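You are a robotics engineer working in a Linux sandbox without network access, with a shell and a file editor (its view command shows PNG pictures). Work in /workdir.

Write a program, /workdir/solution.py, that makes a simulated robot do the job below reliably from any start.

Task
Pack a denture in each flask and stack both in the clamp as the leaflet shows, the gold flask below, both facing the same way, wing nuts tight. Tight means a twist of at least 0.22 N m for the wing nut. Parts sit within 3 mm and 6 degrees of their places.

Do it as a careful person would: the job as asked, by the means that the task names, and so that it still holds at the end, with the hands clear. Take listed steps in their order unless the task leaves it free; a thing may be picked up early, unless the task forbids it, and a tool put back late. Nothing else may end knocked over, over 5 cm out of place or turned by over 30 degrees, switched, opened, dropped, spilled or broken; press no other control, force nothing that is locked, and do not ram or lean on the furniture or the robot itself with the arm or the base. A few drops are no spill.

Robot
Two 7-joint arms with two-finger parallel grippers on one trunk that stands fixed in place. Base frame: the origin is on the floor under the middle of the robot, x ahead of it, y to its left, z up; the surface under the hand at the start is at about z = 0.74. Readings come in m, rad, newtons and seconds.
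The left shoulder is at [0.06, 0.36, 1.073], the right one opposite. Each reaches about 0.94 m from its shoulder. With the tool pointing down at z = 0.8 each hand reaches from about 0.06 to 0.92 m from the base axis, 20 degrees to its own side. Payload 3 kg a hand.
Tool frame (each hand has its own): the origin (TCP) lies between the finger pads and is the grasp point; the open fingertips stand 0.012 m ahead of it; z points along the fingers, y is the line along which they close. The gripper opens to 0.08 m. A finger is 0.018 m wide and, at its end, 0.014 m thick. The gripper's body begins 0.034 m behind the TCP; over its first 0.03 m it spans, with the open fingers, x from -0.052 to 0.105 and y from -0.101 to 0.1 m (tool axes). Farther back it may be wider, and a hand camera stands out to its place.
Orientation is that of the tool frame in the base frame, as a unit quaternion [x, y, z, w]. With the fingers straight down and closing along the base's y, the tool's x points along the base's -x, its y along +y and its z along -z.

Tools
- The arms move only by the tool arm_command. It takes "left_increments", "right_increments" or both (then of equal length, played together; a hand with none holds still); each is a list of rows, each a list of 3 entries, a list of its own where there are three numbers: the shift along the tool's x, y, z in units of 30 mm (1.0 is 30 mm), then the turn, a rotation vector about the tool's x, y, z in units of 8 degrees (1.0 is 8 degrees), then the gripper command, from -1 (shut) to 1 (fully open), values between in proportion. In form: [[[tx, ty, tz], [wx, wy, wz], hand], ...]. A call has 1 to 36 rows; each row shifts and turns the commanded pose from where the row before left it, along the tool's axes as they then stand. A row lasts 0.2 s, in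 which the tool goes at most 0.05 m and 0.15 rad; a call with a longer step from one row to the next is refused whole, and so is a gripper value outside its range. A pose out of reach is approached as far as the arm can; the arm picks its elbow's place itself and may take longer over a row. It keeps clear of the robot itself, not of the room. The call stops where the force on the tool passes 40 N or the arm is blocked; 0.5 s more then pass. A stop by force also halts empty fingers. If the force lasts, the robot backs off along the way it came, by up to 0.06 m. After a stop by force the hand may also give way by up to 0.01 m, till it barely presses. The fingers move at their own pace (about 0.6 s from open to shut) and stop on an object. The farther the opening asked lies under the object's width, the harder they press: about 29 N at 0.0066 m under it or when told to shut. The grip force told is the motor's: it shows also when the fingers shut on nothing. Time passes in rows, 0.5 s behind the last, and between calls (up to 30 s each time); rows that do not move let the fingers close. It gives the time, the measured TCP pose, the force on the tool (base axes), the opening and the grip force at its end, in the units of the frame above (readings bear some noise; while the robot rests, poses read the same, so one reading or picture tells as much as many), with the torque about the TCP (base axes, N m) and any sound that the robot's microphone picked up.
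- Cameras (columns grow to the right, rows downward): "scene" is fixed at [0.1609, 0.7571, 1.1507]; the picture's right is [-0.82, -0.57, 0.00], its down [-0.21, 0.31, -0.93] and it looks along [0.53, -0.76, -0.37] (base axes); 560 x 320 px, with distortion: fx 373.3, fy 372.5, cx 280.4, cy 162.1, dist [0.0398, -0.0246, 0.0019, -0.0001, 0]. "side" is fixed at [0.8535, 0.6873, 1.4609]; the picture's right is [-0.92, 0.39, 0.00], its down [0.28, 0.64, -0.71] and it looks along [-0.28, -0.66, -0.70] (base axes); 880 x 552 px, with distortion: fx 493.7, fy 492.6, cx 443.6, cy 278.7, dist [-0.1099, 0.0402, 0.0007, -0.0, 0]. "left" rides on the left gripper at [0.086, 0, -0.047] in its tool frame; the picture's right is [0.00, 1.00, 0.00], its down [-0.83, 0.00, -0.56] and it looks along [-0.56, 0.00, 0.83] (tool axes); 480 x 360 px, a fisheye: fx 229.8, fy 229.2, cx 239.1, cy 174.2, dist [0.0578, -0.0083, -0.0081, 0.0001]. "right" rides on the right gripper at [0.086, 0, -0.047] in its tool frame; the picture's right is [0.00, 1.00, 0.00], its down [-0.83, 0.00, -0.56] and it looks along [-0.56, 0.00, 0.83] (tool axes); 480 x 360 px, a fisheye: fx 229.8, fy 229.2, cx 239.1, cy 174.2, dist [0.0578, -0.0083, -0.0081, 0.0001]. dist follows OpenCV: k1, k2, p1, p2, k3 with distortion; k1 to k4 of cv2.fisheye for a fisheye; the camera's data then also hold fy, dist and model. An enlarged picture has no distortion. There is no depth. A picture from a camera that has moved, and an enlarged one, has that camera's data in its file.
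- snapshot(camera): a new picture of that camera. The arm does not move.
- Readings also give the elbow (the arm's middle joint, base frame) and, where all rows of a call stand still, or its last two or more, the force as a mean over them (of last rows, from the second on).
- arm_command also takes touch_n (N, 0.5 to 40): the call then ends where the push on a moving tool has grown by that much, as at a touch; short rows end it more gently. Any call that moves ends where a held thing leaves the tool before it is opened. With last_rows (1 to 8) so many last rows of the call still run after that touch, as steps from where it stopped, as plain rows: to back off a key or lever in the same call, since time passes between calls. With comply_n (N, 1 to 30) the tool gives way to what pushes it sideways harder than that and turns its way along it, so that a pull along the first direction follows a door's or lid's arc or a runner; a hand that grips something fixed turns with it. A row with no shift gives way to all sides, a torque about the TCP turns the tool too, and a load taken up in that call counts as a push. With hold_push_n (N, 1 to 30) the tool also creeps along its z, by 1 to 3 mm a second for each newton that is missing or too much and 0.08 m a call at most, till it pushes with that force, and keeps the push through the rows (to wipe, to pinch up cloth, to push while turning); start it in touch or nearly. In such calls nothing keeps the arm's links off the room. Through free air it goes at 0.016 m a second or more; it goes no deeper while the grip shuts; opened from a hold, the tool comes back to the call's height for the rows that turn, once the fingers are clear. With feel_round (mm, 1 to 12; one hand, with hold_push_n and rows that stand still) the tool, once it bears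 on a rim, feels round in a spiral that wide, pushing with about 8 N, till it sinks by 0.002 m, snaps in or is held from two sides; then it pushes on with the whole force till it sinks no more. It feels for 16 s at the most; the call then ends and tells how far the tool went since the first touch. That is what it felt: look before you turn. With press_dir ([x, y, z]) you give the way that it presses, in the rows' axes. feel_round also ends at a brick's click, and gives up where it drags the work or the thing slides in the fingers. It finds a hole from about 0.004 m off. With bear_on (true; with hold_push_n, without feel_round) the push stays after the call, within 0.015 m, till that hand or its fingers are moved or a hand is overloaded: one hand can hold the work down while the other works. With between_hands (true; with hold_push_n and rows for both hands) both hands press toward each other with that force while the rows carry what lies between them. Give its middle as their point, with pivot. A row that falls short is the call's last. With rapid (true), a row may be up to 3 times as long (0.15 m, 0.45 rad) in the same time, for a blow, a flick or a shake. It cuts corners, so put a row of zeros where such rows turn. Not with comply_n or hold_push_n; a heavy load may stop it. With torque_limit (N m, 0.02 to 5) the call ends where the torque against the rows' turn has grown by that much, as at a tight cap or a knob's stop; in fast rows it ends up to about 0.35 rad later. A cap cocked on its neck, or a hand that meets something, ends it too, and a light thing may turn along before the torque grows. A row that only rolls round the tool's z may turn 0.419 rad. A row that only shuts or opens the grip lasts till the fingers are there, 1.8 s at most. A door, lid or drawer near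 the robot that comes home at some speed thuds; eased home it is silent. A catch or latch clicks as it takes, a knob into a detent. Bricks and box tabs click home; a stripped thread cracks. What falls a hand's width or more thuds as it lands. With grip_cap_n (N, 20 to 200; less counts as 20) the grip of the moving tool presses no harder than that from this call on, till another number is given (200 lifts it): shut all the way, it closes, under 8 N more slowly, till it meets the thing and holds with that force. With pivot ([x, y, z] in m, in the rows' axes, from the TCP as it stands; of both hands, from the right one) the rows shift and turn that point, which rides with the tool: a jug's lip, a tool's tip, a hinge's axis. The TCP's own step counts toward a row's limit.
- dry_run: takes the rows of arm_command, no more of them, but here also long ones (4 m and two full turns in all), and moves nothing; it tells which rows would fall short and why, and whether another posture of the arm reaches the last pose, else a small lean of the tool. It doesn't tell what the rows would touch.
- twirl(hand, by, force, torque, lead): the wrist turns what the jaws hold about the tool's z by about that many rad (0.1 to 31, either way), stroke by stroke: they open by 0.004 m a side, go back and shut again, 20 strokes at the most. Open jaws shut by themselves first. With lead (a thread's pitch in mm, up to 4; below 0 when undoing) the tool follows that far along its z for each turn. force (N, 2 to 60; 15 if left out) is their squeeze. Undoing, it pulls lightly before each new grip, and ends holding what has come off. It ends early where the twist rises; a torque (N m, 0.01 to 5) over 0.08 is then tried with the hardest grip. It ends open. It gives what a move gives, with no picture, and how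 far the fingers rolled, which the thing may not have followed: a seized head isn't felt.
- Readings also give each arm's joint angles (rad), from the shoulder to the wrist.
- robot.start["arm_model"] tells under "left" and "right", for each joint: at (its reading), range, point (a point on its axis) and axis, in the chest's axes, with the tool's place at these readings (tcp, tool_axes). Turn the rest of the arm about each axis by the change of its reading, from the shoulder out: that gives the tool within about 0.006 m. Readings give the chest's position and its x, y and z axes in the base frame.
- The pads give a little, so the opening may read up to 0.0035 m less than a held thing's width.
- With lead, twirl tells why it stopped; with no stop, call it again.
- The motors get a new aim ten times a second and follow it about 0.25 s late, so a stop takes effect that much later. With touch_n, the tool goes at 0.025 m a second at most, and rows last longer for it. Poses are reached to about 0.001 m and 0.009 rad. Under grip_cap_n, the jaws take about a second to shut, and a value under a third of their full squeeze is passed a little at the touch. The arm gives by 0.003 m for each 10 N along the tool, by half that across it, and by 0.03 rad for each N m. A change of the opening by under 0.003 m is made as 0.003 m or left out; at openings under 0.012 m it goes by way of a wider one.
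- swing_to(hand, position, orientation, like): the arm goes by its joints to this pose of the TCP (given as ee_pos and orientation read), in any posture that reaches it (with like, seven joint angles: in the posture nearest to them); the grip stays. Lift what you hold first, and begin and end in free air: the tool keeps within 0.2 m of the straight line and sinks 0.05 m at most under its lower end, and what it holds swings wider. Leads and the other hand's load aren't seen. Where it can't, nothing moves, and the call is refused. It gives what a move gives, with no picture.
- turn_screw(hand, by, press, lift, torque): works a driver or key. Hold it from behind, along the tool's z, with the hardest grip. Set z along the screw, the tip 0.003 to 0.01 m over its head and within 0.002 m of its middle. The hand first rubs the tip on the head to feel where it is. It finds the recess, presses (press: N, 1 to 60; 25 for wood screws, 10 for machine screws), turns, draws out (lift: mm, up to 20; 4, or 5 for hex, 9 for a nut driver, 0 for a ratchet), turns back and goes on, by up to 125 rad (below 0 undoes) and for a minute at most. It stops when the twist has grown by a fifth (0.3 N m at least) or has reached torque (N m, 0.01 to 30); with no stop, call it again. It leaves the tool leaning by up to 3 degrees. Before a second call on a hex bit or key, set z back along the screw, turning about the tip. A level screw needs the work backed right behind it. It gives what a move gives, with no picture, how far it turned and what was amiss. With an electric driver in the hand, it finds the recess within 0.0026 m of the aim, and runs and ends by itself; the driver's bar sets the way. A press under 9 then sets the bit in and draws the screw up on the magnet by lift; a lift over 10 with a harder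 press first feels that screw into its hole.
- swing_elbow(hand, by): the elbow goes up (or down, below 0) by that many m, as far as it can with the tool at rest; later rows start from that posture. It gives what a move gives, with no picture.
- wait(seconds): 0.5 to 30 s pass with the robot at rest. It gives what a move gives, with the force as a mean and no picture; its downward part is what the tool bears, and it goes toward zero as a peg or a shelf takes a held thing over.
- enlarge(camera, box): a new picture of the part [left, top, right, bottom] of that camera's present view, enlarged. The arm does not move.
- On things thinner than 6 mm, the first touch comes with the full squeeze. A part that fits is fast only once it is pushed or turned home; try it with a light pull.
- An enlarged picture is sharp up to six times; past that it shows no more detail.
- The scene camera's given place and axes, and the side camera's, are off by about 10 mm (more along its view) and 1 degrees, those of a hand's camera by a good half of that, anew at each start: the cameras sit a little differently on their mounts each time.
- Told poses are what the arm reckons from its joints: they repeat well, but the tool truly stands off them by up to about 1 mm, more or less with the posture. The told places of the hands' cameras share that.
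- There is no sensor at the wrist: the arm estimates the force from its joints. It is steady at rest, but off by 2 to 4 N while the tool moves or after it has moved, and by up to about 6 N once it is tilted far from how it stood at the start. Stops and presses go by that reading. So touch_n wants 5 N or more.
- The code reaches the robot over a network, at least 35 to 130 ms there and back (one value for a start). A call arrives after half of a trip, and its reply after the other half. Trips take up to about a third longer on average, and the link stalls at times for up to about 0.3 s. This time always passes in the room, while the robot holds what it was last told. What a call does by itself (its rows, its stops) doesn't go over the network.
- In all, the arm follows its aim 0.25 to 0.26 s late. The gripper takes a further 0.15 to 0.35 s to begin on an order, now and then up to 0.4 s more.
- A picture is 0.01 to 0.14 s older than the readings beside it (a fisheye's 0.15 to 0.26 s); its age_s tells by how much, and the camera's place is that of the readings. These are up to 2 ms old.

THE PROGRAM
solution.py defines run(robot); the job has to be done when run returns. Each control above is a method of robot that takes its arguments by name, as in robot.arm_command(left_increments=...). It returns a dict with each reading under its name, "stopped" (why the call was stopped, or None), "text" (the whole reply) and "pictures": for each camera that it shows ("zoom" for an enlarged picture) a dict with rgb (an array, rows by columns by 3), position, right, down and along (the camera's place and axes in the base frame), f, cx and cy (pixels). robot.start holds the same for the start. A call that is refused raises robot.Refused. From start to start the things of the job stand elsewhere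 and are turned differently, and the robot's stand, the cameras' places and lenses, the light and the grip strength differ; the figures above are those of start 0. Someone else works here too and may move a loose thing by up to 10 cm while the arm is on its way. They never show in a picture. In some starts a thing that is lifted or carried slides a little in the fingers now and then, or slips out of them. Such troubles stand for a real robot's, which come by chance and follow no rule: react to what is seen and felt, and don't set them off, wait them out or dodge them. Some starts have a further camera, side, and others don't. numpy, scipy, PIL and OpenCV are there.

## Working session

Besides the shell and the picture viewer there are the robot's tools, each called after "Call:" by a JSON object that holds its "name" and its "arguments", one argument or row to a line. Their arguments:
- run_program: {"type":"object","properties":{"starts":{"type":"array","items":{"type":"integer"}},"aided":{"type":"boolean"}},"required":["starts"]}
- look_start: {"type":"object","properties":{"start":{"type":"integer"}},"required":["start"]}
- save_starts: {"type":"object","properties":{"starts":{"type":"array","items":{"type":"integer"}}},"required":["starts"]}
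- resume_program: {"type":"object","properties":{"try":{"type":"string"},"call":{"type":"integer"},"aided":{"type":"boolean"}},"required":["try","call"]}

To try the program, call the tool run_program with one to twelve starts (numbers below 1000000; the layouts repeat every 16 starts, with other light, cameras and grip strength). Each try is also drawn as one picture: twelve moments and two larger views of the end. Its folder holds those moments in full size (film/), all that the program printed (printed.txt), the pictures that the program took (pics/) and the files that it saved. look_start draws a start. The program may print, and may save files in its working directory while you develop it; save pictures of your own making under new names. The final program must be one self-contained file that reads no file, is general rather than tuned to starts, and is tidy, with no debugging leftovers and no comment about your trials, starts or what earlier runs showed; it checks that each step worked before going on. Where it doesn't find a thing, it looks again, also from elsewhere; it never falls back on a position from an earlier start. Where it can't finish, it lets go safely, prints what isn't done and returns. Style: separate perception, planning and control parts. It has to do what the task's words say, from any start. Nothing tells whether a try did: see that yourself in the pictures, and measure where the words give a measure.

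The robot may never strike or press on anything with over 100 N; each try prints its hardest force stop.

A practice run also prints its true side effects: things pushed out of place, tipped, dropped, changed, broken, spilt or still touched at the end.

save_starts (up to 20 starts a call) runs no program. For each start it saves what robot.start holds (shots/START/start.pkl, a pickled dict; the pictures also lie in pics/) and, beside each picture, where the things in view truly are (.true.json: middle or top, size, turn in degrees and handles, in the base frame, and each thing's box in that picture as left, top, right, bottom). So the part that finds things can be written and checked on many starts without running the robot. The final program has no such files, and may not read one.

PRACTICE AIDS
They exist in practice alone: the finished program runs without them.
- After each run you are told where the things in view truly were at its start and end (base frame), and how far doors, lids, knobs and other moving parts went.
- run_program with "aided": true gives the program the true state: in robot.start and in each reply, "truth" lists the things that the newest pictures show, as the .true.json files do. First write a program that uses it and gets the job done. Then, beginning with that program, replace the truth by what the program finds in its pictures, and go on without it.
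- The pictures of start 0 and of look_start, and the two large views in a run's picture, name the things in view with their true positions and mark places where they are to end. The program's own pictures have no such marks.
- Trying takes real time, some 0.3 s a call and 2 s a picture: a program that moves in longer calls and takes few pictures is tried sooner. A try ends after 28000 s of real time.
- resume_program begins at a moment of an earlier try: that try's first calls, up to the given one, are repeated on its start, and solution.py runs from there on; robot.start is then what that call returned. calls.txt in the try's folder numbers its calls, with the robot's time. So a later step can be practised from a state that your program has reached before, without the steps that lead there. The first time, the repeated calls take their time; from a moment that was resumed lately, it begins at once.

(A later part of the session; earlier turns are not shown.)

View /workdir/tmp/m.png

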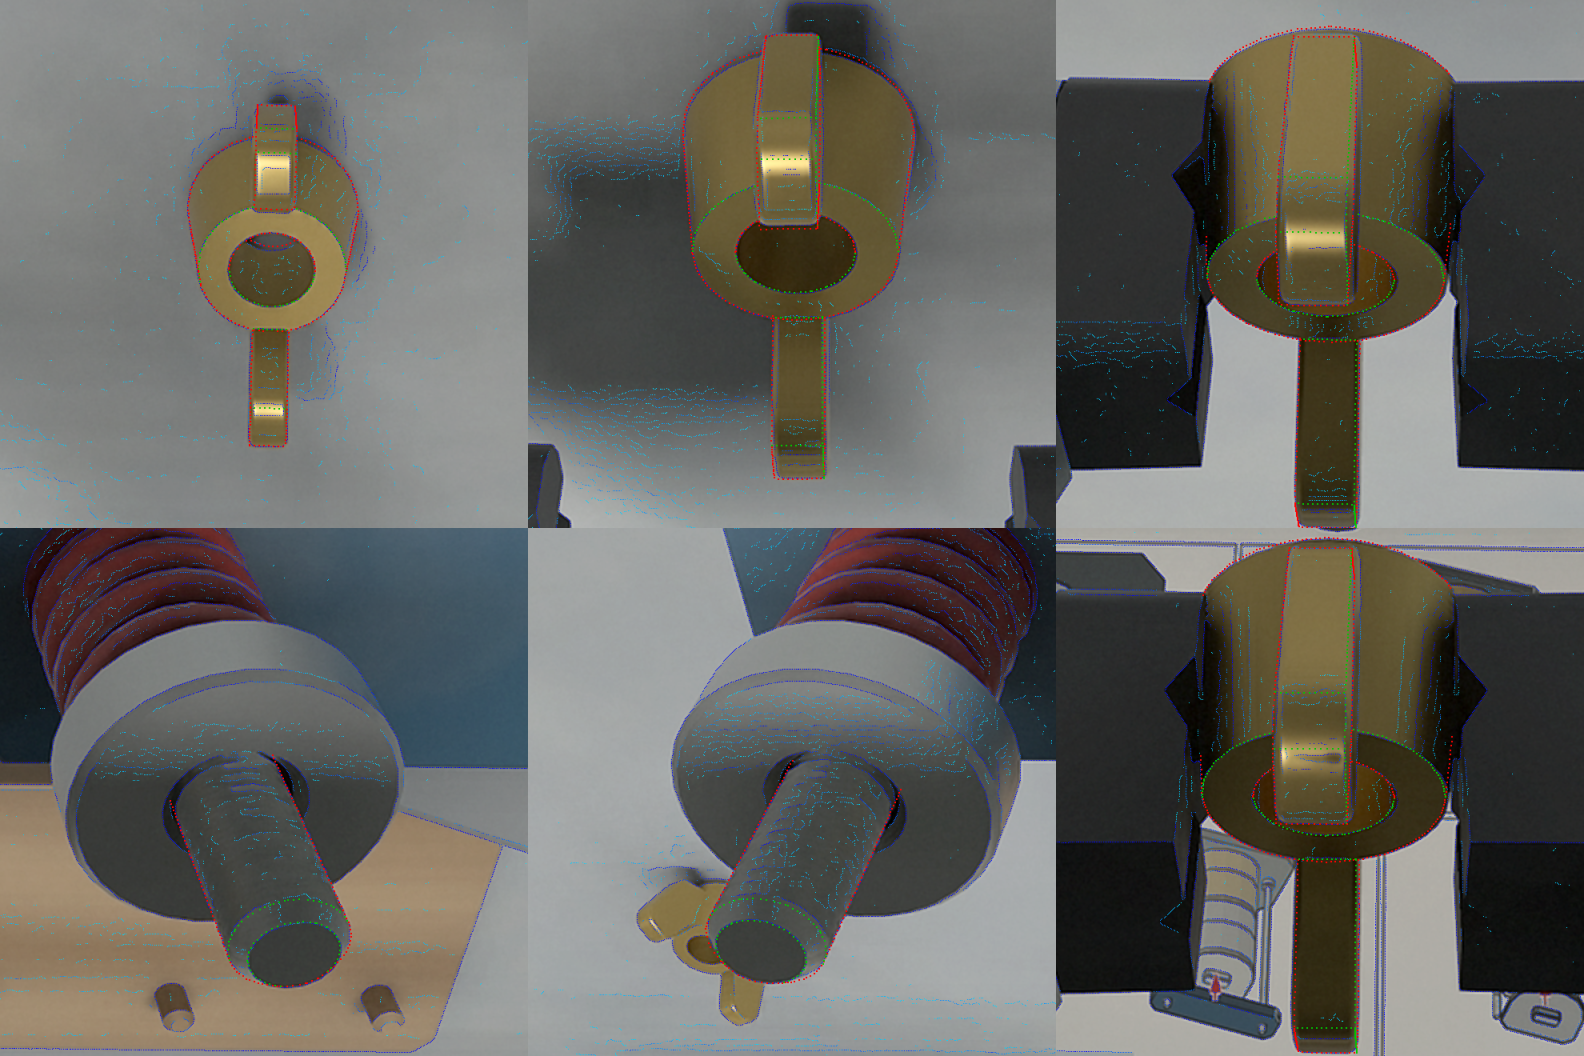

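```bash
cd /workdir && ls && wc -l src/* && cat src/00_head.py && cat src/30_plan.py
```

```text
ba.py
build.sh
calall.py
dev
dv.py
ed.py
fitfinger.py
fitparts.py
fitsmall.py
gauge.py
lg.sh
lib.py
mk.py
mont.py
opt.py
pics
rp.py
runs
shots
solution.py
src
start0
t1.py
t2.py
t3.py
t4.py
t5.py
t6.py
tmp
   91 src/00_head.py
   88 src/10_mesh.py
  114 src/15_shapes.py
  251 src/20_vision.py
   22 src/22_camera.py
  202 src/24_survey.py
   31 src/26_stereo.py
   85 src/28_scene.py
  310 src/30_plan.py
  166 src/40_arm.py
  275 src/50_job.py
 1635 total
"""Pack two denture flasks, stack them in the clamp and tighten the wing nuts.

Sections: geometry, shapes, perception, planning, control, and the job itself.
Poses are 4 x 4 matrices in metres; shapes are drawn in millimetres.
"""

import itertools
from dataclasses import dataclass, field
from functools import cache, cached_property

import cv2
import numpy as np
from scipy.ndimage import map_coordinates
from scipy.spatial import cKDTree
from scipy.spatial.transform import Rotation

MM = 0.001
DEG = np.pi / 180
TABLE_Z = 0.74
SIDES = ("left", "right")


# =============================================================================
# Geometry
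# =============================================================================

def shift(x=0.0, y=0.0, z=0.0):
    pose = np.eye(4)
    pose[:3, 3] = x, y, z
    return pose


def turn(x=0.0, y=0.0, z=0.0):
    """The pose that turns by the rotation vector (x, y, z)."""
    pose = np.eye(4)
    pose[:3, :3] = cv2.Rodrigues(np.array([x, y, z], float))[0]
    return pose


def pose_of(rotation, position):
    pose = shift(*position)
    pose[:3, :3] = rotation
    return pose


def inverse(pose):
    return pose_of(pose[:3, :3].T, -pose[:3, :3].T @ pose[:3, 3])


def apply(pose, points):
    return np.asarray(points) @ pose[:3, :3].T + pose[:3, 3]


def unit(vectors):
    return vectors / (np.linalg.norm(vectors, axis=-1, keepdims=True) + 1e-15)


def wrap(angle, period=2 * np.pi):
    return (angle + period / 2) % period - period / 2


def yaw_of(pose):
    return np.arctan2(pose[1, 0] - pose[0, 1], pose[0, 0] + pose[1, 1])


def tilt_of(pose):
    return np.arccos(np.clip(pose[2, 2], -1, 1))


def turn_between(first, second):
    """The rotation vector, in outer axes, that takes one pose to another."""
    return Rotation.from_matrix(second[:3, :3] @ first[:3, :3].T).as_rotvec()


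def distance(first, second):
    return np.linalg.norm(first[:3, 3] - second[:3, 3])


def nudged(pose, move=(0, 0, 0), spin=(0, 0, 0)):
    """A pose moved, and turned about its own origin, both in outer axes."""
    return pose_of(turn(*spin)[:3, :3] @ pose[:3, :3], pose[:3, 3] + move)


def blend(first, second, share):
    return nudged(first, share * (second[:3, 3] - first[:3, 3]), share * turn_between(first, second))


def levelled(pose, z):
    return shift(*pose[:2, 3], z) @ turn(z=yaw_of(pose))


# =============================================================================
# Planning
# =============================================================================

DOWN = turn(y=np.pi)                    # the tool pointing down, its camera toward the robot
OUTWARD = {"left": 1, "right": -1}
UPPER_ARM, FOREARM, FOREARM_CRANK = 0.3266, 0.3928, 12.1 * DEG
WRIST_RISE, WRIST_OFFSET = 0.207, 0.088
ROLL_MIDDLE, ROLL_SPAN = -0.785, 2.55   # of the last joint, a margin left
PAD_TIP, PAD_HALF_WIDTH = 12 * MM, 9 * MM
THREAD_LEAD = 1.25 * MM / (2 * np.pi)
POST_TOP = TABLE_Z + POST_HEIGHT * MM
HAND_BOXES = MM * np.array([
    [(-23, -101, -100), (23, 101, -34)],    # palm
    [(-32, -40, -104), (32, 40, -64)],      # flange
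    [(-53, -16, -88), (0, 16, -46)],        # block opposite the camera
    [(20, -5, -105), (90, 5, -55)],         # camera stalk
    [(73, -12, -76), (106, 12, -34)],       # camera
    [(-26, -88, -140), (26, 88, -100)]])    # guiding grip


def finger_boxes(gap):
    one = MM * np.array([[(-9, 0, -6.5), (9, 14.5, 11)], [(-10, 8, -15), (10, 21, -6.5)],
                         [(-10.5, 11, -36), (10.5, 25.5, -15)]]) + (0, gap / 2, 0)
    return np.concatenate([one, np.sort(one * (1, -1, 1), axis=1)])


def box_corners(boxes):
    return np.array([corner for box in boxes for corner in itertools.product(*box.T)])


def box_clearance(boxes, points):
    """The least distance of points (one in each column) from any of the boxes."""
    return (abs(points - boxes.mean(1)[..., None]) - np.ptp(boxes, axis=1)[..., None] / 2).max(1).min(initial=1.0)


def cylinder_clearance(middle, axis, radius, half_length, points):
    points = points - middle[:, None]
    along = axis @ points
    return np.maximum(np.sqrt(abs((points ** 2).sum(0) - along ** 2)) - radius, abs(along) - half_length).min(initial=1.0)


HAND_CORNERS = box_corners(HAND_BOXES)


def shoulder_of(side):
    return np.array([0.06, 0.36 * OUTWARD[side], 1.073])


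class Posture:
    """How an arm, elbow up, stands for a pose of its tool."""

    def __init__(self, side, tool):
        axis = tool[:3, 2]
        flange = tool[:3, 3] - WRIST_RISE * axis - shoulder_of(side)
        outward, pitch = unit(flange * (1, 1, 0)), -0.6
        for _ in range(3):
            ahead = outward + (0, 0, np.tan(max(pitch, -1.0)))
            link = unit(ahead - (ahead @ axis) * axis)
            wrist = flange - WRIST_OFFSET * link
            stretch, outward = np.linalg.norm(wrist), unit(wrist * (1, 1, 0))
            bend = np.arccos(min((FOREARM ** 2 + stretch ** 2 - UPPER_ARM ** 2) / (2 * FOREARM * stretch), 1))
            pitch = np.arcsin(wrist[2] / stretch) - bend - FOREARM_CRANK
        self.link = link @ tool[:3, :3]
        self.hinge = OUTWARD[side] * np.array([-self.link[1], self.link[0], 0])
        self.forearm = (outward * np.cos(pitch) + (0, 0, np.sin(pitch))) @ tool[:3, :3]
        roll = abs(wrap(OUTWARD[side] * np.arctan2(-self.link[1], -self.link[0]) - ROLL_MIDDLE))
        kink = self.forearm @ self.link
        sideways = abs(outward[0] * axis[1] - outward[1] * axis[0])
        self.reachable = 0.22 < stretch < 0.708 and roll < ROLL_SPAN and kink > -0.42 and tool[1, 3] * OUTWARD[side] > -0.14
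        self.strain = ((max(stretch - 0.66, 0) / 0.04) ** 2 + (max(roll - 2.0, 0) / 0.7) ** 2
                       + 12 * sideways * max(0.5 - kink, 0) + 3 * max(-tool[1, 3] * OUTWARD[side], 0))

    def clearance(self, points):
        """The least distance of points, given in the tool frame, from the wrist and the forearm."""
        axis = np.array([0, 0, 1.0])
        flange = -WRIST_RISE * axis
        wrist = flange - WRIST_OFFSET * self.link
        solids = [(flange, axis, 0.045, 0.11), ((flange + wrist) / 2, axis, 0.048, 0.05),
                  (wrist + 0.035 * self.hinge, self.hinge, 0.049, 0.092),
                  (wrist - 0.1 * self.forearm + 0.085 * self.hinge, self.forearm, 0.046, 0.1),
                  (wrist - 0.2 * self.forearm, self.forearm, 0.06, 0.1)]
        return min(cylinder_clearance(*solid, points) for solid in solids) if points.size else 1.0


class Surroundings:
    """The obstacles that matter to a hand at work near a point."""

    def __init__(self, obstacles, point):
        apart, height = np.linalg.norm(obstacles[:, :2] - point[:2], axis=1), obstacles[:, 2] - TABLE_Z
        self.close = obstacles[apart < 0.085]
        self.near = obstacles[(apart < 0.2) & (height > 0.008)]
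        self.tall = obstacles[(apart < 0.5) & (height > 0.07)]
        self.costs = {}

    def cost(self, side, tool, gap):
        """How awkward a pose of the tool is; infinite if it is out of reach or the arm would touch something."""
        key = side, gap, *np.round(tool.ravel(), 4)
        if key not in self.costs:
            self.costs[key] = self.assess(Posture(side, tool), tool, finger_boxes(gap))
        return self.costs[key]

    def assess(self, posture, tool, fingers):
        def local(points, above=0.0):
            return np.ascontiguousarray(apply(inverse(tool), points[points[:, 2] > above]).T)

        _, rightmost, hand_z = apply(tool, HAND_CORNERS).min(0)
        finger_z = tool[2, 3] + (fingers * tool[2, :3]).min(1).sum(1).min()
        if not posture.reachable or min(finger_z, hand_z) < TABLE_Z or rightmost < BENCH[0, 1] - 0.01:
            return np.inf
        finger_room = box_clearance(fingers, local(self.close, finger_z - 0.5 * MM))
        if finger_room < 0.3 * MM:
            return np.inf
        room = min(hand_z - TABLE_Z, box_clearance(HAND_BOXES, local(self.near, hand_z - 0.014)),
                   posture.clearance(local(self.tall)))
        if room < 2.5 * MM:
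            return np.inf
        return (posture.strain + 4 * max(1 - finger_room / 0.005, 0) ** 2 + 6 * max(1 - room / 0.014, 0) ** 2
                + 4 * max(-tool[2, 0], 0))


@dataclass(frozen=True)
class Grip:
    """A way to pinch a part, in its frame, in millimetres and degrees."""
    at: tuple               # the middle between the two contacts
    direction: float        # along which the fingers close
    width: float
    depth: float            # how far the fingertips may reach below the contacts
    cost: float = 0.0


def wall_grips(z, depth):
    facets = [(0, 38.6, 90, 0), (0, -38.6, 90, 0.3)]
    for side in (-1, 1):
        facets += [(side * 18.8, -35.3, side * -68.7, 0.8), (side * 32.4, -25.8, side * -40.6, 0.8)]
    return [Grip((x, y, z), direction, 7, depth, cost) for x, y, direction, cost in facets]


def ridge_grips(z, depth, extra):
    return [Grip((0, 1, z), 90, 45.5 + extra, depth), Grip((0, 8, z), 0, 51 + extra, depth, 0.3)] + [
        Grip((side * -3.9, 3.2, z), side * -50.7, 53.5 + extra, depth, 0.2) for side in (-1, 1)]


def round_grips(z, width, depth):
    return [Grip((0, 0, z), direction, width, depth) for direction in range(0, 180, 15)]


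GRIPS = {
    BOTTOM: wall_grips(23, 8.5),
    TOP: wall_grips(32.5, 3.7),
    LID: [Grip((0, 0, 15.5), 90, 14.8, 3), Grip((0, 0, 15.5), 0, 32.8, 3, 0.5)],
    MOULD: ridge_grips(23.5, 2.8, 0),
    DENTURE: ridge_grips(5.5, 3.8, 5.4),
    DISC: round_grips(9, 12, 4.2),
    BAR: [Grip((x, 0, 6), 90, 40, 4.5, abs(x) / 7) for x in range(-60, 61, 15)],
    SPRING: round_grips(17, 18, 8),
    WASHER: round_grips(3.5, 24, 2.8),
    NUT: [Grip((0, 0, 5), 90, 17, 4.2), Grip((0, 0, 16.5), 0, 36.2, 7, 1.0)],
}


@dataclass
class Transfer:
    """How a part is taken, and the pose to which it can then be brought."""
    side: str
    grip: Grip
    tool: np.ndarray
    opening: float
    target: np.ndarray
    cost: float


def release_opening(grip):
    return max(grip.width + 6, 14) * MM


def pinch_poses(pose, grip, leans):
    """Poses of the tool that realise a grip, with a cost for leaning and for pinching by the pads' edges."""
    contact = apply(pose, np.array(grip.at) * MM)
    tilted = tilt_of(pose) > 8 * DEG
    depths = (1, 4, 9) if tilted else (grip.depth, 0.6 * grip.depth)
    floors = {max(contact[2] - depth * MM, TABLE_Z + 0.6 * MM) for depth in depths}
    for flip, lean in itertools.product((-90, 90), leans):
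        tool = pose_of((pose @ turn(z=(grip.direction + flip) * DEG) @ DOWN @ turn(y=lean * DEG))[:3, :3], contact)
        rise_x, rise_y, rise_z = tool[2, :3]
        if -rise_z < np.cos(56 * DEG) or abs(rise_y) > 0.4:
            continue
        for floor, aside in itertools.product(floors, (0, 3.5 * MM, 6.5 * MM)[:1 + int(min(abs(rise_x) * 6, 2))]):
            room = contact[2] - floor - (PAD_HALF_WIDTH - aside) * abs(rise_x) - (grip.width / 2 + 18) * MM * abs(rise_y)
            cover = min(room / -rise_z + 1.5 * MM * abs(rise_x), 9 * MM)
            if cover > 0.8 * MM:
                cost = (lean / 25) ** 2 + 3 * (1 + rise_z) + 8 * abs(rise_y) * tilted + aside * 60 + 3 * MM / cover
                yield tool @ shift(aside * np.sign(rise_x), 0, cover - PAD_TIP), cost


def plan_transfer(thing, targets, obstacles, square=False):
    """The easiest way to bring a thing to one of the (pose, cost) targets. Square keeps the tool on its axis."""
    grips, leans = (GRIPS[thing.kind][:1], (0,)) if square else (GRIPS[thing.kind], (0, -10, 10, -22, 22, -35, 35, -50, 50))
    choices = [(grip.cost + cost + extra, grip, tool, max(grip.width + slack, 14) * MM) for grip in grips
               for tool, cost in pinch_poses(thing.pose, grip, leans) for slack, extra in ((10, 0.0), (5, 2.5))]
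    origin = Surroundings(obstacles, thing.middle)
    around = cache(lambda x, y: Surroundings(obstacles, (x, y)))
    best, best_cost = None, np.inf
    for least, grip, tool, opening in sorted(choices, key=lambda choice: choice[0]):
        if least > best_cost - 0.3:
            break
        on_thing = inverse(thing.pose) @ tool
        for side in SIDES:
            taking = least + origin.cost(side, tool, opening)
            for target, cost in targets:
                if taking + cost < best_cost:
                    cost += taking + around(*target[:2, 3]).cost(side, target @ on_thing, release_opening(grip))
                    if cost < best_cost:
                        best, best_cost = Transfer(side, grip, tool, opening, target, cost), cost
    return best


def twins(kind, pose):
    """The poses in which a part may be let go for a seat, with costs. Some fall shut from a slant, as on a hinge."""
    edge, height = {DISC: (20, 0), LID: (42, 6.8)}.get(kind, (0, 0))
    targets = []
    for slant in (0, -7, 7, -11, 11, -15, 15) if edge else (0,):
        hinge = shift(0, -np.sign(slant) * edge * MM, height * MM)
        targets += [(pose @ hinge @ turn(x=slant * DEG) @ inverse(hinge) @ turn(z=yaw), abs(slant) / 4 + slant / 30)
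                    for yaw in np.arange(0, 2 * np.pi - 1e-6, kind.period or 15 * DEG)]
    return targets


def free_spots(obstacles, radius, count=4):
    """Bare places on the table that the arms reach with ease."""
    spots = grid_moves((0.16, 0.3), 0.02, np.eye(3)[:2]) + (0.54, 0, TABLE_Z)
    room = cKDTree(obstacles[:, :2]).query(spots[:, :2])[0] - radius
    headroom = cKDTree(obstacles[obstacles[:, 2] > TABLE_Z + 0.05, :2]).query(spots[:, :2])[0]
    merit = np.minimum(room, 0.04) + 0.5 * np.minimum(headroom, 0.14) - 0.15 * np.maximum(abs(spots[:, 1]), 0.08)
    chosen = []
    for spot in spots[np.argsort(-merit)][np.sort(-merit) < 0]:
        if len(chosen) < count and all(np.linalg.norm(spot - other) > 0.11 for other in chosen) \
                and room[(spots == spot).all(1)] > 0.01:
            chosen.append(spot)
    return chosen


def plan_detour(thing, seat, obstacles, square):
    """A way to stand a thing on a bare place, if possible one from which it can be brought to its seat."""
    targets = [(shift(*spot) @ turn(z=yaw * DEG), 0.4 * rank)
               for rank, spot in enumerate(free_spots(obstacles, thing.kind.mesh.radius)) for yaw in range(0, 360, 30)]
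    first = None
    for _ in range(10):
        transfer = plan_transfer(thing, targets, obstacles)
        first = first or transfer
        if transfer is None or seat is None:
            break
        if plan_transfer(Thing(thing.kind, thing.colour, transfer.target), twins(thing.kind, seat), obstacles, square):
            return transfer
        targets = [(pose, cost) for pose, cost in targets if distance(pose, transfer.target) > 0.01
                   or abs(yaw_of(inverse(pose) @ transfer.target)) > 45 * DEG]
    return first


def middle_spin(side, point):
    """The spin of a tool at this point that leaves the last joint in the middle of its range."""
    x, y, _ = point - shoulder_of(side)
    return np.arctan2(y, x) + OUTWARD[side] * ROLL_MIDDLE


def lean_and_spin(side, tool):
    """A tool's attitude as a lean from the vertical and a spin that the last joint can follow."""
    axis = np.cross((0, 0, -1), tool[:3, 2])
    lean = unit(axis) * np.arccos(np.clip(-tool[2, 2], -1, 1))
    middle = middle_spin(side, tool[:3, 3])
    return np.r_[lean[:2], middle + wrap(yaw_of(turn(*-lean) @ tool @ DOWN) - middle)]


def plan_stroke(side, nut):
    """Where the tool takes a nut on its post, and how far the wrist can then turn it."""
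    last = middle_spin(side, nut[:3, 3]) - np.pi / 2
    angle = (yaw_of(nut) - last - 0.7) % np.pi + 0.7
    return shift(*nut[:3, 3]) @ shift(z=PAD_TIP + 2.5 * MM) @ turn(z=last + angle) @ DOWN, angle


def path_between(side, start, end, step, turn_step=0.13):
    """Poses along a straight line, the wrist turning the way that keeps it off its limit."""
    first, last = (np.r_[pose[:3, 3], lean_and_spin(side, pose)] for pose in (start, end))
    count = int(max(distance(start, end) / step, np.linalg.norm(last[3:] - first[3:]) * 1.05 / turn_step)) + 1
    return [shift(*state[:3]) @ turn(*state[3:5]) @ turn(z=state[5]) @ DOWN
            for state in np.linspace(first, last, count + 1)[1:]]


@dataclass
class Step:
    """One picture of the leaflet: a part, and how it sits on the part of an earlier step."""
    kind: Kind
    colour: str
    support: int            # how many steps back; 0 for the clamp
    rise: float             # above the support's foot, mm
    entry: float = 0.0      # how far above its seat the part first meets the stack, mm
    posts: tuple = ()       # the posts that it slides over


def leaflet_steps():
    steps = []
    for colour, support, rise in (("gold", 0, 14), ("silver", 1, 11.8)):
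        steps += [Step(BOTTOM, colour, support, rise, 8), Step(DISC, "gold", 1, 8.8, 5), Step(MOULD, "gold", 2, 13, 20),
                  Step(DENTURE, "red", 1, 19.3, 8), Step(TOP, colour, 4, 27, 23), Step(LID, colour, 1, 29.2, 7)]
    steps.append(Step(BAR, "blue", 1, 11.8, posts=(0, 1)))
    steps += [Step(SPRING, "red", 1 + post, 11.8, posts=(post,)) for post in (0, 1)]
    steps += [Step(WASHER, "silver", 2, 22, posts=(post,)) for post in (0, 1)]
    return steps + [Step(NUT, "gold", 2, 14.4, posts=(post,)) for post in (0, 1)]
```

```bash
cd /workdir && cat src/40_arm.py && cat src/50_job.py
```

```text
# =============================================================================
# Control
# =============================================================================

class Mishap(Exception):
    """Something turned out other than planned; the job looks again and retries."""


@dataclass
class Load:
    """What a hand holds, and its pose in the tool frame."""
    thing: Thing
    grip: Grip
    pose: np.ndarray


class Arm:
    def __init__(self, robot, side):
        self.robot, self.side = robot, side
        self.reply = robot.start
        self.lens = robot.snapshot(camera=side)["pictures"][side]
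        self.mount = NOMINAL_MOUNT
        self.opening = self.gap
        self.load = None

    def reading(self, name):
        return np.array(self.reply[f"{self.side}_{name}"])

    @property
    def gap(self):
        return float(self.reading("finger_gap"))

    @property
    def tool(self):
        return pose_of(Rotation.from_quat(self.reading("orientation")).as_matrix(), self.reading("ee_pos"))

    def send(self, steps, **guards):
        """Play steps given in the tool frame. Returns whether a guard or an obstacle ended them early."""
        jaws = float(np.clip(self.opening / 0.04 - 1, -1, 1))
        rows = [[(step[:3, 3] / 0.03).tolist(), (turn_between(np.eye(4), step) / (8 * DEG)).tolist(), jaws]
                for step in steps]
        for first in range(0, len(rows), 36):
            self.reply = self.robot.arm_command(**{f"{self.side}_increments": rows[first:first + 36]}, **guards)
            if self.load:
                self.load.thing.pose = self.tool @ self.load.pose
                if "left the tool" in (self.reply["stopped"] or "") or self.gap < 0.3 * self.load.grip.width * MM:
                    lost, self.load = self.load.thing, None
                    raise Mishap(f"the {lost.kind.name} slipped out of the fingers")
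            if self.reply["stopped"]:
                return True
        return False

    def move(self, *waypoints, step=0.045, **guards):
        """Go through the waypoints. Without guards, being stopped is a mishap."""
        poses = [self.tool]
        for waypoint in waypoints:
            poses += path_between(self.side, poses[-1], waypoint, step)
        stopped = self.send([inverse(here) @ there for here, there in zip(poses, poses[1:])], **guards)
        if stopped and not guards:
            raise Mishap(f"the {self.side} arm was stopped: {self.reply['stopped']}")
        return stopped

    def settle(self, goal, tolerance=0.4 * MM):
        """Go to a pose in free air, correcting what the joints' friction leaves over."""
        for _ in range(4):
            self.move(goal, step=0.025)
            if np.linalg.norm((self.tool - goal)[:2, 3]) < tolerance and distance(self.tool, goal) < 1.5 * MM:
                return
        if distance(self.tool, goal) > 3 * MM:
            raise Mishap(f"the {self.side} arm can't reach its goal")

    def clear_height(self, tool):
        """The height at which a tool of this attitude, and its load, pass over the posts."""
        points = HAND_CORNERS
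        if self.load:
            points = np.vstack([points, apply(self.load.pose, self.load.thing.kind.mesh.corners)])
        return max(POST_TOP + 0.025 - (points @ tool[2, :3]).min(), POST_TOP + 0.055)

    def travel(self, goal):
        """Go up, over everything, and down to the goal."""
        height = max(self.clear_height(pose) for pose in [self.tool] + path_between(self.side, self.tool, goal, 1.0))
        above = [nudged(pose, (0, 0, height - pose[2, 3])) for pose in (self.tool, goal) if pose[2, 3] < height - 0.004]
        self.move(*above, goal)

    def park(self):
        goal = shift(0.36, 0.39 * OUTWARD[self.side], 1.06) @ DOWN
        if distance(self.tool, goal) > 0.02:
            self.travel(goal)

    def open_to(self, opening):
        self.opening, self.load = opening, None
        self.send([np.eye(4)])

    def enlarge(self, middle, half):
        """A picture of a square part of the hand camera's view."""
        height, width = self.lens["rgb"].shape[:2]
        middle = np.clip(middle, half, (width - half, height - half))
        shot = self.robot.enlarge(camera=self.side, box=[*(middle - half).tolist(), *(middle + half).tolist()])
        shot = shot["pictures"]["zoom"]
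        axes = Rotation.from_matrix(np.stack([shot["right"], shot["down"], shot["along"]], 1)).as_matrix()
        tool = pose_of(axes @ NOMINAL_MOUNT[:3, :3].T, self.reading("ee_pos"))
        hand = np.concatenate([PALM.triangles, Mesh(finger_faces(self.gap - 1.5 * MM)).triangles * (1.05, 1.03, 1.1)])
        return Picture(shot["rgb"], shot["f"], (shot["cx"], shot["cy"]), tool @ self.mount, apply(tool, hand))

    def look(self, points, margin):
        """A picture that frames the points with a margin round them."""
        points = (points[:, None] + grid_moves([margin] * 3, margin) * 0.8).reshape(-1, 3)
        local = apply(inverse(self.tool @ self.mount), points)
        angles = np.minimum(np.arctan2(np.hypot(local[:, 0], local[:, 1]), local[:, 2]), 1.2)
        angles *= np.polyval([*self.lens["dist"][::-1], 1], angles ** 2)
        pixels = unit(local[:, :2]) * angles[:, None] * self.lens["f"] + (self.lens["cx"], self.lens["cy"])
        low, high = np.clip([pixels.min(0), pixels.max(0)], (35, 10), (445, 325))
        half = np.clip((high - low).max() / 2, 40, 130)
        return self.enlarge(np.minimum((low + high) / 2, (445 - half, 325 - half)), half)

    def look_at(self, thing, margin=8 * MM):
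        return self.look(apply(thing.pose, thing.kind.mesh.corners), margin)

    def calibrate(self):
        """Find where the hand's camera really sits by looking at the fingers."""
        for lean in (50, 35, 20):
            self.move(shift(0.36, 0.22 * OUTWARD[self.side], 1.06) @ turn(y=lean * DEG) @ DOWN)
            shots = []
            for opening in (0.02, 0.08):
                self.open_to(opening)
                self.open_to(opening)
                for finger in (-1, 1):
                    picture = self.enlarge((self.lens["cx"] + finger * 2350 * (opening / 2 + 0.01), 280), 65)
                    shots.append((Picture(picture.rgb, picture.focal, picture.centre, NOMINAL_MOUNT), self.gap))
            fit = calibrate_mount(shots)
            if fit.score > 0.7:
                self.mount = fit.pose
                return
        raise Mishap(f"the {self.side} camera doesn't show the fingers")

    def survey(self, offset):
        """Triples of pictures that cover this arm's half of the bench."""
        self.opening = 0.08
        triples = []
        for x, y, lean, row in ((0.42, 0.115, 18, 110), (0.58, 0.115, 14, 110), (0.69, 0.115, 0, 125),
                                (0.72, 0.34, 2, 120), (0.58, 0.34, 14, 110), (0.42, 0.34, 18, 110)):
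            triples.append([])
            for back, aside in ((0, 0), (0, 0.04), (0.04, 0)):
                eye = shift(x - back - offset, (y + aside - offset) * OUTWARD[self.side], 1.09)
                self.travel(eye @ turn(y=lean * DEG) @ DOWN @ shift(*-NOMINAL_MOUNT[:3, 3]))
                triples[-1].append(self.enlarge((240, row), 100))
        return triples

    def check_load(self, blockers=()):
        """Measure how the load sits in the fingers."""
        kind, believed = self.load.thing.kind, self.load.pose
        fits = []
        for span, play, sags in ((3 * MM, 0.5 * MM, (0,)), (12 * MM, 3 * MM, range(-40, 41, 8))):
            picture = self.look_at(self.load.thing, span + 4 * MM)
            picture = picture.variant(blockers, picture.pose @ inverse(self.mount))
            fits.append(locate(kind.mesh, [picture], [turn(y=sag * DEG) @ believed for sag in sags], (span, 2 * MM, span),
                               [play / 2, 0.3 * MM, play, 3 * DEG, 4 * DEG, 2 * DEG], pivot=inverse(believed)[:3, 3]))
            if fits[-1].score > 0.5:
                break
        fit = max(fits, key=lambda fit: fit.score)
        if fit.score < 0.3:
            raise Mishap(f"the {kind.name} can't be made out in the fingers")
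        self.load.pose = nearest_twin(kind, fit.pose, believed)
        self.load.thing.pose = self.tool @ self.load.pose


def raised(pose, height):
    return nudged(pose, (0, 0, height))


class Worker:
    """Finds, takes and sets down parts with both arms."""

    def __init__(self, robot):
        self.arms = {side: Arm(robot, side) for side in SIDES}
        self.scene = Scene()
        self.surveys = 0

    def call_arm(self, side):
        """An arm with the bench to itself."""
        for other in self.arms.values():
            if other.side != side:
                other.park()
        return self.arms[side]

    def survey(self):
        offset = 0.015 * (self.surveys % 3)
        self.surveys += 1
        self.scene.read_survey([triple for side in SIDES for triple in self.call_arm(side).survey(offset)])

    def unblocked(self, pictures, thing):
        return [picture.variant(self.scene.blockers(thing)) for picture in pictures]

    def check_load(self, arm):
        arm.check_load(self.scene.blockers(arm.load.thing))

    def track(self, thing, pictures, span, floor=0.45):
        """Update a thing's pose from pictures, of which the last one has to confirm it. A level thing keeps its height."""
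        pictures = self.unblocked(pictures, thing)
        level = tilt_of(thing.pose) < 4 * DEG
        yaws = (-6, 0, 6) if span > 8 * MM and thing.kind.period else (0,)
        fit = locate(thing.kind.mesh, pictures, [thing.pose @ turn(z=yaw * DEG) for yaw in yaws],
                     (span, span, 2 * MM * (len(pictures) > 1)), FLAT_DOUBT if level else FREE_DOUBT, 1, (0, 0, 0))
        if edge_score(pictures[-1:], [pictures[-1].visible_edges(thing.kind.mesh, fit.pose)], fit.pose) < floor:
            raise Mishap(f"the {thing.kind.name} isn't where it was")
        thing.pose = levelled(fit.pose, thing.pose[2, 3]) if level else fit.pose

    def inspect(self, thing):
        """Whether enlarged pictures from two sides confirm a small part; they also settle how it lies."""
        arm = self.call_arm("left" if thing.middle[1] > 0 else "right")
        arm.opening = 0.08
        x, y, _ = thing.middle - shoulder_of(arm.side)
        pictures = []
        for aside in (-0.05, 0.05):
            arm.travel(shift(*shoulder_of(arm.side)[:2], 1.01) @ turn(z=np.arctan2(y, x))
                       @ shift(min(np.hypot(x, y) + 0.02, 0.74), aside) @ DOWN)
            pictures.append(arm.look(thing.middle[None], 0.04))
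        fit = fit_small(thing.kind, self.unblocked(pictures, thing), thing.middle, [8 * MM] * 3)
        thing.pose = grounded(fit.pose)
        return fit.score > 0.55

    def pick(self, thing, transfer):
        """Take a thing, looking at it on the way down, and lift it clear of its neighbours."""
        arm = self.call_arm(transfer.side)
        on_thing = inverse(thing.pose) @ transfer.tool
        way_up = unit((0, 0, 1) - transfer.tool[2, 1] * transfer.tool[:3, 1])
        arm.opening = transfer.opening
        arm.travel(raised(transfer.tool, 0.1))
        pictures = [arm.look_at(thing, 15 * MM)]
        self.track(thing, pictures, 12 * MM)
        arm.move(nudged(thing.pose @ on_thing, 0.03 * way_up), step=0.03)
        self.track(thing, pictures + [arm.look_at(thing)], 3 * MM)
        goal = thing.pose @ on_thing
        arm.settle(nudged(goal, 0.022 * way_up), 0.8 * MM)
        arm.move(goal, step=0.004, touch_n=9)
        if distance(arm.tool, goal) > 2.5 * MM:
            raise Mishap(f"something is in the way of the {thing.kind.name}")
        arm.open_to(0)
        if not -4.5 < arm.gap / MM - transfer.grip.width < 5:
            raise Mishap(f"the fingers missed the {thing.kind.name}")
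        arm.load = Load(thing, transfer.grip, inverse(arm.tool) @ thing.pose)
        arm.move(nudged(goal, 0.02 * way_up), step=0.005)
        arm.move(raised(arm.tool, 0.04), step=0.015)
        self.check_load(arm)
        return arm

    def lower(self, arm, target, force):
        """Lower the load onto its target. Returns how far above it the load came to rest."""
        goal = target @ inverse(arm.load.pose)
        arm.move(raised(goal, -2.5 * MM), step=0.0025, touch_n=force)
        return arm.load.thing.pose[2, 3] - target[2, 3]

    def let_go(self, arm):
        arm.open_to(release_opening(arm.load.grip))
        arm.move(raised(arm.tool, 0.03), step=0.01)

    def put_down(self, arm, target):
        """Stand the load on the table."""
        thing = arm.load.thing
        arm.travel(raised(target @ inverse(arm.load.pose), 0.05))
        self.check_load(arm)
        arm.settle(raised(target @ inverse(arm.load.pose), 0.008), 2 * MM)
        self.lower(arm, target, 8)
        self.let_go(arm)
        thing.pose = target
        arm.move(raised(arm.tool, 0.05))
        self.track(thing, [arm.look_at(thing, 15 * MM)], 12 * MM)

    def set_aside(self, thing, seat=None):
        """Stand a thing upright on a bare place, to take it again from there."""
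        transfer = plan_detour(thing, seat, self.scene.obstacles(thing), thing.kind is NUT)
        if transfer is None:
            raise Mishap(f"no way to take the {thing.kind.name}")
        self.put_down(self.pick(thing, transfer), transfer.target)


# =============================================================================
# The job
# =============================================================================

class Job(Worker):
    ATTEMPTS = 6

    def __init__(self, robot):
        super().__init__(robot)
        self.steps = leaflet_steps()

    def post(self, index):
        return Thing(POST, "silver", self.scene.clamp.pose @ shift((2 * index - 1) * POST_X * MM, 0, POST_HEIGHT * MM))

    def support_of(self, step):
        return self.scene.stack[-step.support] if step.support else self.scene.clamp

    def seat_of(self, step, posts=None):
        seat = raised(self.support_of(step).pose, step.rise * MM)
        if step.posts:
            tips = np.array([post.pose[:3, 3] for post in posts or map(self.post, step.posts)])
            x, y, _ = tips[-1] - tips[0]
            seat = shift(*tips.mean(0)[:2], seat[2, 3]) @ turn(z=np.arctan2(y, x))
        return seat

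    def find(self, step):
        """A loose part for this step; small ones are confirmed from near by."""
        while True:
            fitting = [thing for thing in self.scene.loose + self.scene.doubtful
                       if thing.kind is step.kind and thing.colour == step.colour]
            if not fitting or self.scene.clamp is None:
                raise Mishap(f"no {step.kind.name if self.scene.clamp else CLAMP.name} in sight")
            thing = fitting[0]
            if not thing.kind.small:
                return thing
            (self.scene.loose if thing in self.scene.loose else self.scene.doubtful).remove(thing)
            if self.inspect(thing):
                self.scene.loose.append(thing)
                return thing

    def fetch(self, step):
        """Take a part so that it can go to its seat. Returns the arm, and the turn of the seat that suits it."""
        thing, seat = self.find(step), self.seat_of(step)
        rider = self.scene.rider_of(thing)
        if rider and self.inspect(rider):
            self.set_aside(rider)
        targets = twins(thing.kind if self.scene.stack else CLAMP, seat)
        for _ in range(3):
            transfer = plan_transfer(thing, targets, self.scene.obstacles(thing), thing.kind is NUT)
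            if transfer:
                return self.pick(thing, transfer), inverse(seat) @ transfer.target
            self.set_aside(thing, seat)
        raise Mishap(f"no way to bring the {thing.kind.name} to its seat")

    def aim_at_stack(self, arm, step, twist):
        """Hold a flask's part just over its seat, and return that seat as measured."""
        support = self.support_of(step)

        def hover(height):
            return raised(self.seat_of(step) @ twist @ inverse(arm.load.pose), height)

        arm.travel(hover(arm.clear_height(hover(0)) - hover(0)[2, 3]))
        self.check_load(arm)
        self.find_clamp(arm)
        pictures = [arm.look_at(support)]
        arm.move(hover(arm.tool[2, 3] - hover(0)[2, 3]), hover((step.entry + 60) * MM), step=0.03)
        pictures.append(arm.look_at(support))
        self.track(support, pictures, 5 * MM, 0.35)
        arm.move(hover((step.entry + 10) * MM), step=0.02)
        self.check_load(arm)
        self.track(support, [arm.look_at(support)] + pictures, 2 * MM, 0.25)
        arm.settle(hover((step.entry + 3) * MM))
        return self.seat_of(step) @ twist

    def find_clamp(self, arm):
        clamp = self.scene.clamp
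        before = clamp.pose
        self.track(clamp, [arm.look(apply(before, CLAMP.mesh.corners * (1, 1, 0.1)), 10 * MM)], 10 * MM, 0.35)
        after, clamp.pose = clamp.pose, before
        if distance(before, after) > 3 * MM or abs(yaw_of(inverse(before) @ after)) > 1.5 * DEG:
            self.scene.move_clamp(after)

    def aim_at_posts(self, arm, step, twist):
        """Hold a part just over the tips of its posts, and return its seat as measured."""
        posts = [self.post(index) for index in step.posts]

        def hover(height, aside=0.0):
            seat = self.seat_of(step, posts) @ twist
            return raised(seat, posts[0].pose[2, 3] + height - seat[2, 3]) @ inverse(arm.load.pose) @ shift(y=aside)

        pictures = []
        for way in (-1, 1):
            (arm.move if pictures else arm.travel)(hover(0.025, way * (36 + 0.7 * arm.load.grip.width) * MM))
            pictures.append([arm.look_at(post) for post in posts])
        for post, pair in zip(posts, zip(*pictures)):
            self.track(post, pair, 6 * MM, 0.3)
        arm.move(hover(0.01), step=0.025)
        self.check_load(arm)
        arm.settle(hover(0.003))
        return self.seat_of(step, posts) @ twist

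    def confirm_seated(self, arm, thing, seat):
        """Look at a part that was let go on the stack."""
        thing.pose = seat
        pictures = [arm.look_at(thing)]
        arm.move(raised(arm.tool, 0.06))
        pictures = self.unblocked(pictures + [arm.look_at(thing)], thing)
        fit = locate(thing.kind.mesh, pictures, [seat], [5 * MM] * 3, [2 * MM] * 3 + [3 * DEG] * 3)
        if fit.score < 0.4 or distance(fit.pose, seat) > 4 * MM or tilt_of(fit.pose) > 4 * DEG:
            raise Mishap(f"the {thing.kind.name} isn't seated")
        thing.pose = levelled(fit.pose, seat[2, 3])

    def fit_part(self, step):
        arm, twist = self.fetch(step)
        thing = arm.load.thing
        aim = self.aim_at_posts if step.posts else self.aim_at_stack
        seat = aim(arm, step, twist)
        if self.lower(arm, seat, 12) > 2.8 * MM:
            raise Mishap(f"the {thing.kind.name} won't go home")
        self.let_go(arm)
        self.confirm_seated(arm, thing, seat @ inverse(twist))
        self.scene.loose.remove(thing)
        self.scene.stack.append(thing)

    def face_nut(self, arm, nut):
        """Bring the open fingers round a nut, and see how high it stands and where its wings point."""
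        tool, _ = plan_stroke(arm.side, nut.pose)
        arm.opening = 0.048
        near = distance(arm.tool, tool) < 5 * MM
        if not near:
            arm.travel(raised(tool, 0.028))
        pictures = self.unblocked([arm.look_at(nut, 14 * MM)], nut)
        fit = locate(NUT.mesh, pictures, [nut.pose @ turn(z=yaw * DEG) for yaw in range(-90, 90, 10)],
                     (MM, MM, 4 * MM), [0.2 * MM, 0.2 * MM, 5 * MM, 0.3 * DEG, 0.3 * DEG, 10 * DEG], pivot=(0, 0, 0))
        if fit.score < 0.45:
            raise Mishap("the wing nut isn't on its post")
        nut.pose = shift(*nut.pose[:2, 3], fit.pose[2, 3]) @ turn(z=yaw_of(fit.pose))
        if not near:
            arm.move(raised(plan_stroke(arm.side, nut.pose)[0], 0.028))

    def stroke(self, arm, nut, pace, torque):
        """Turn a nut as far as the wrist goes. Returns whether it resisted with the torque."""
        self.face_nut(arm, nut)
        tool, angle = plan_stroke(arm.side, nut.pose)
        arm.settle(tool, 0.6 * MM)
        arm.open_to(0)
        count = int(angle / pace) + 1
        before = arm.tool
        stopped = arm.send([turn(z=angle / count) @ shift(z=THREAD_LEAD * angle / count)] * count, torque_limit=torque)
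        turned = wrap(yaw_of(inverse(before) @ arm.tool) - 2) + 2
        nut.pose = nut.pose @ turn(z=-turned) @ shift(z=-THREAD_LEAD * turned)
        arm.open_to(0.048)
        return stopped

    def work(self):
        if not self.surveys:
            for side in SIDES:
                self.call_arm(side).calibrate()
            self.survey()
        for step in self.steps[len(self.scene.stack):]:
            self.fit_part(step)


def run(robot):
    Job(robot).work()
```

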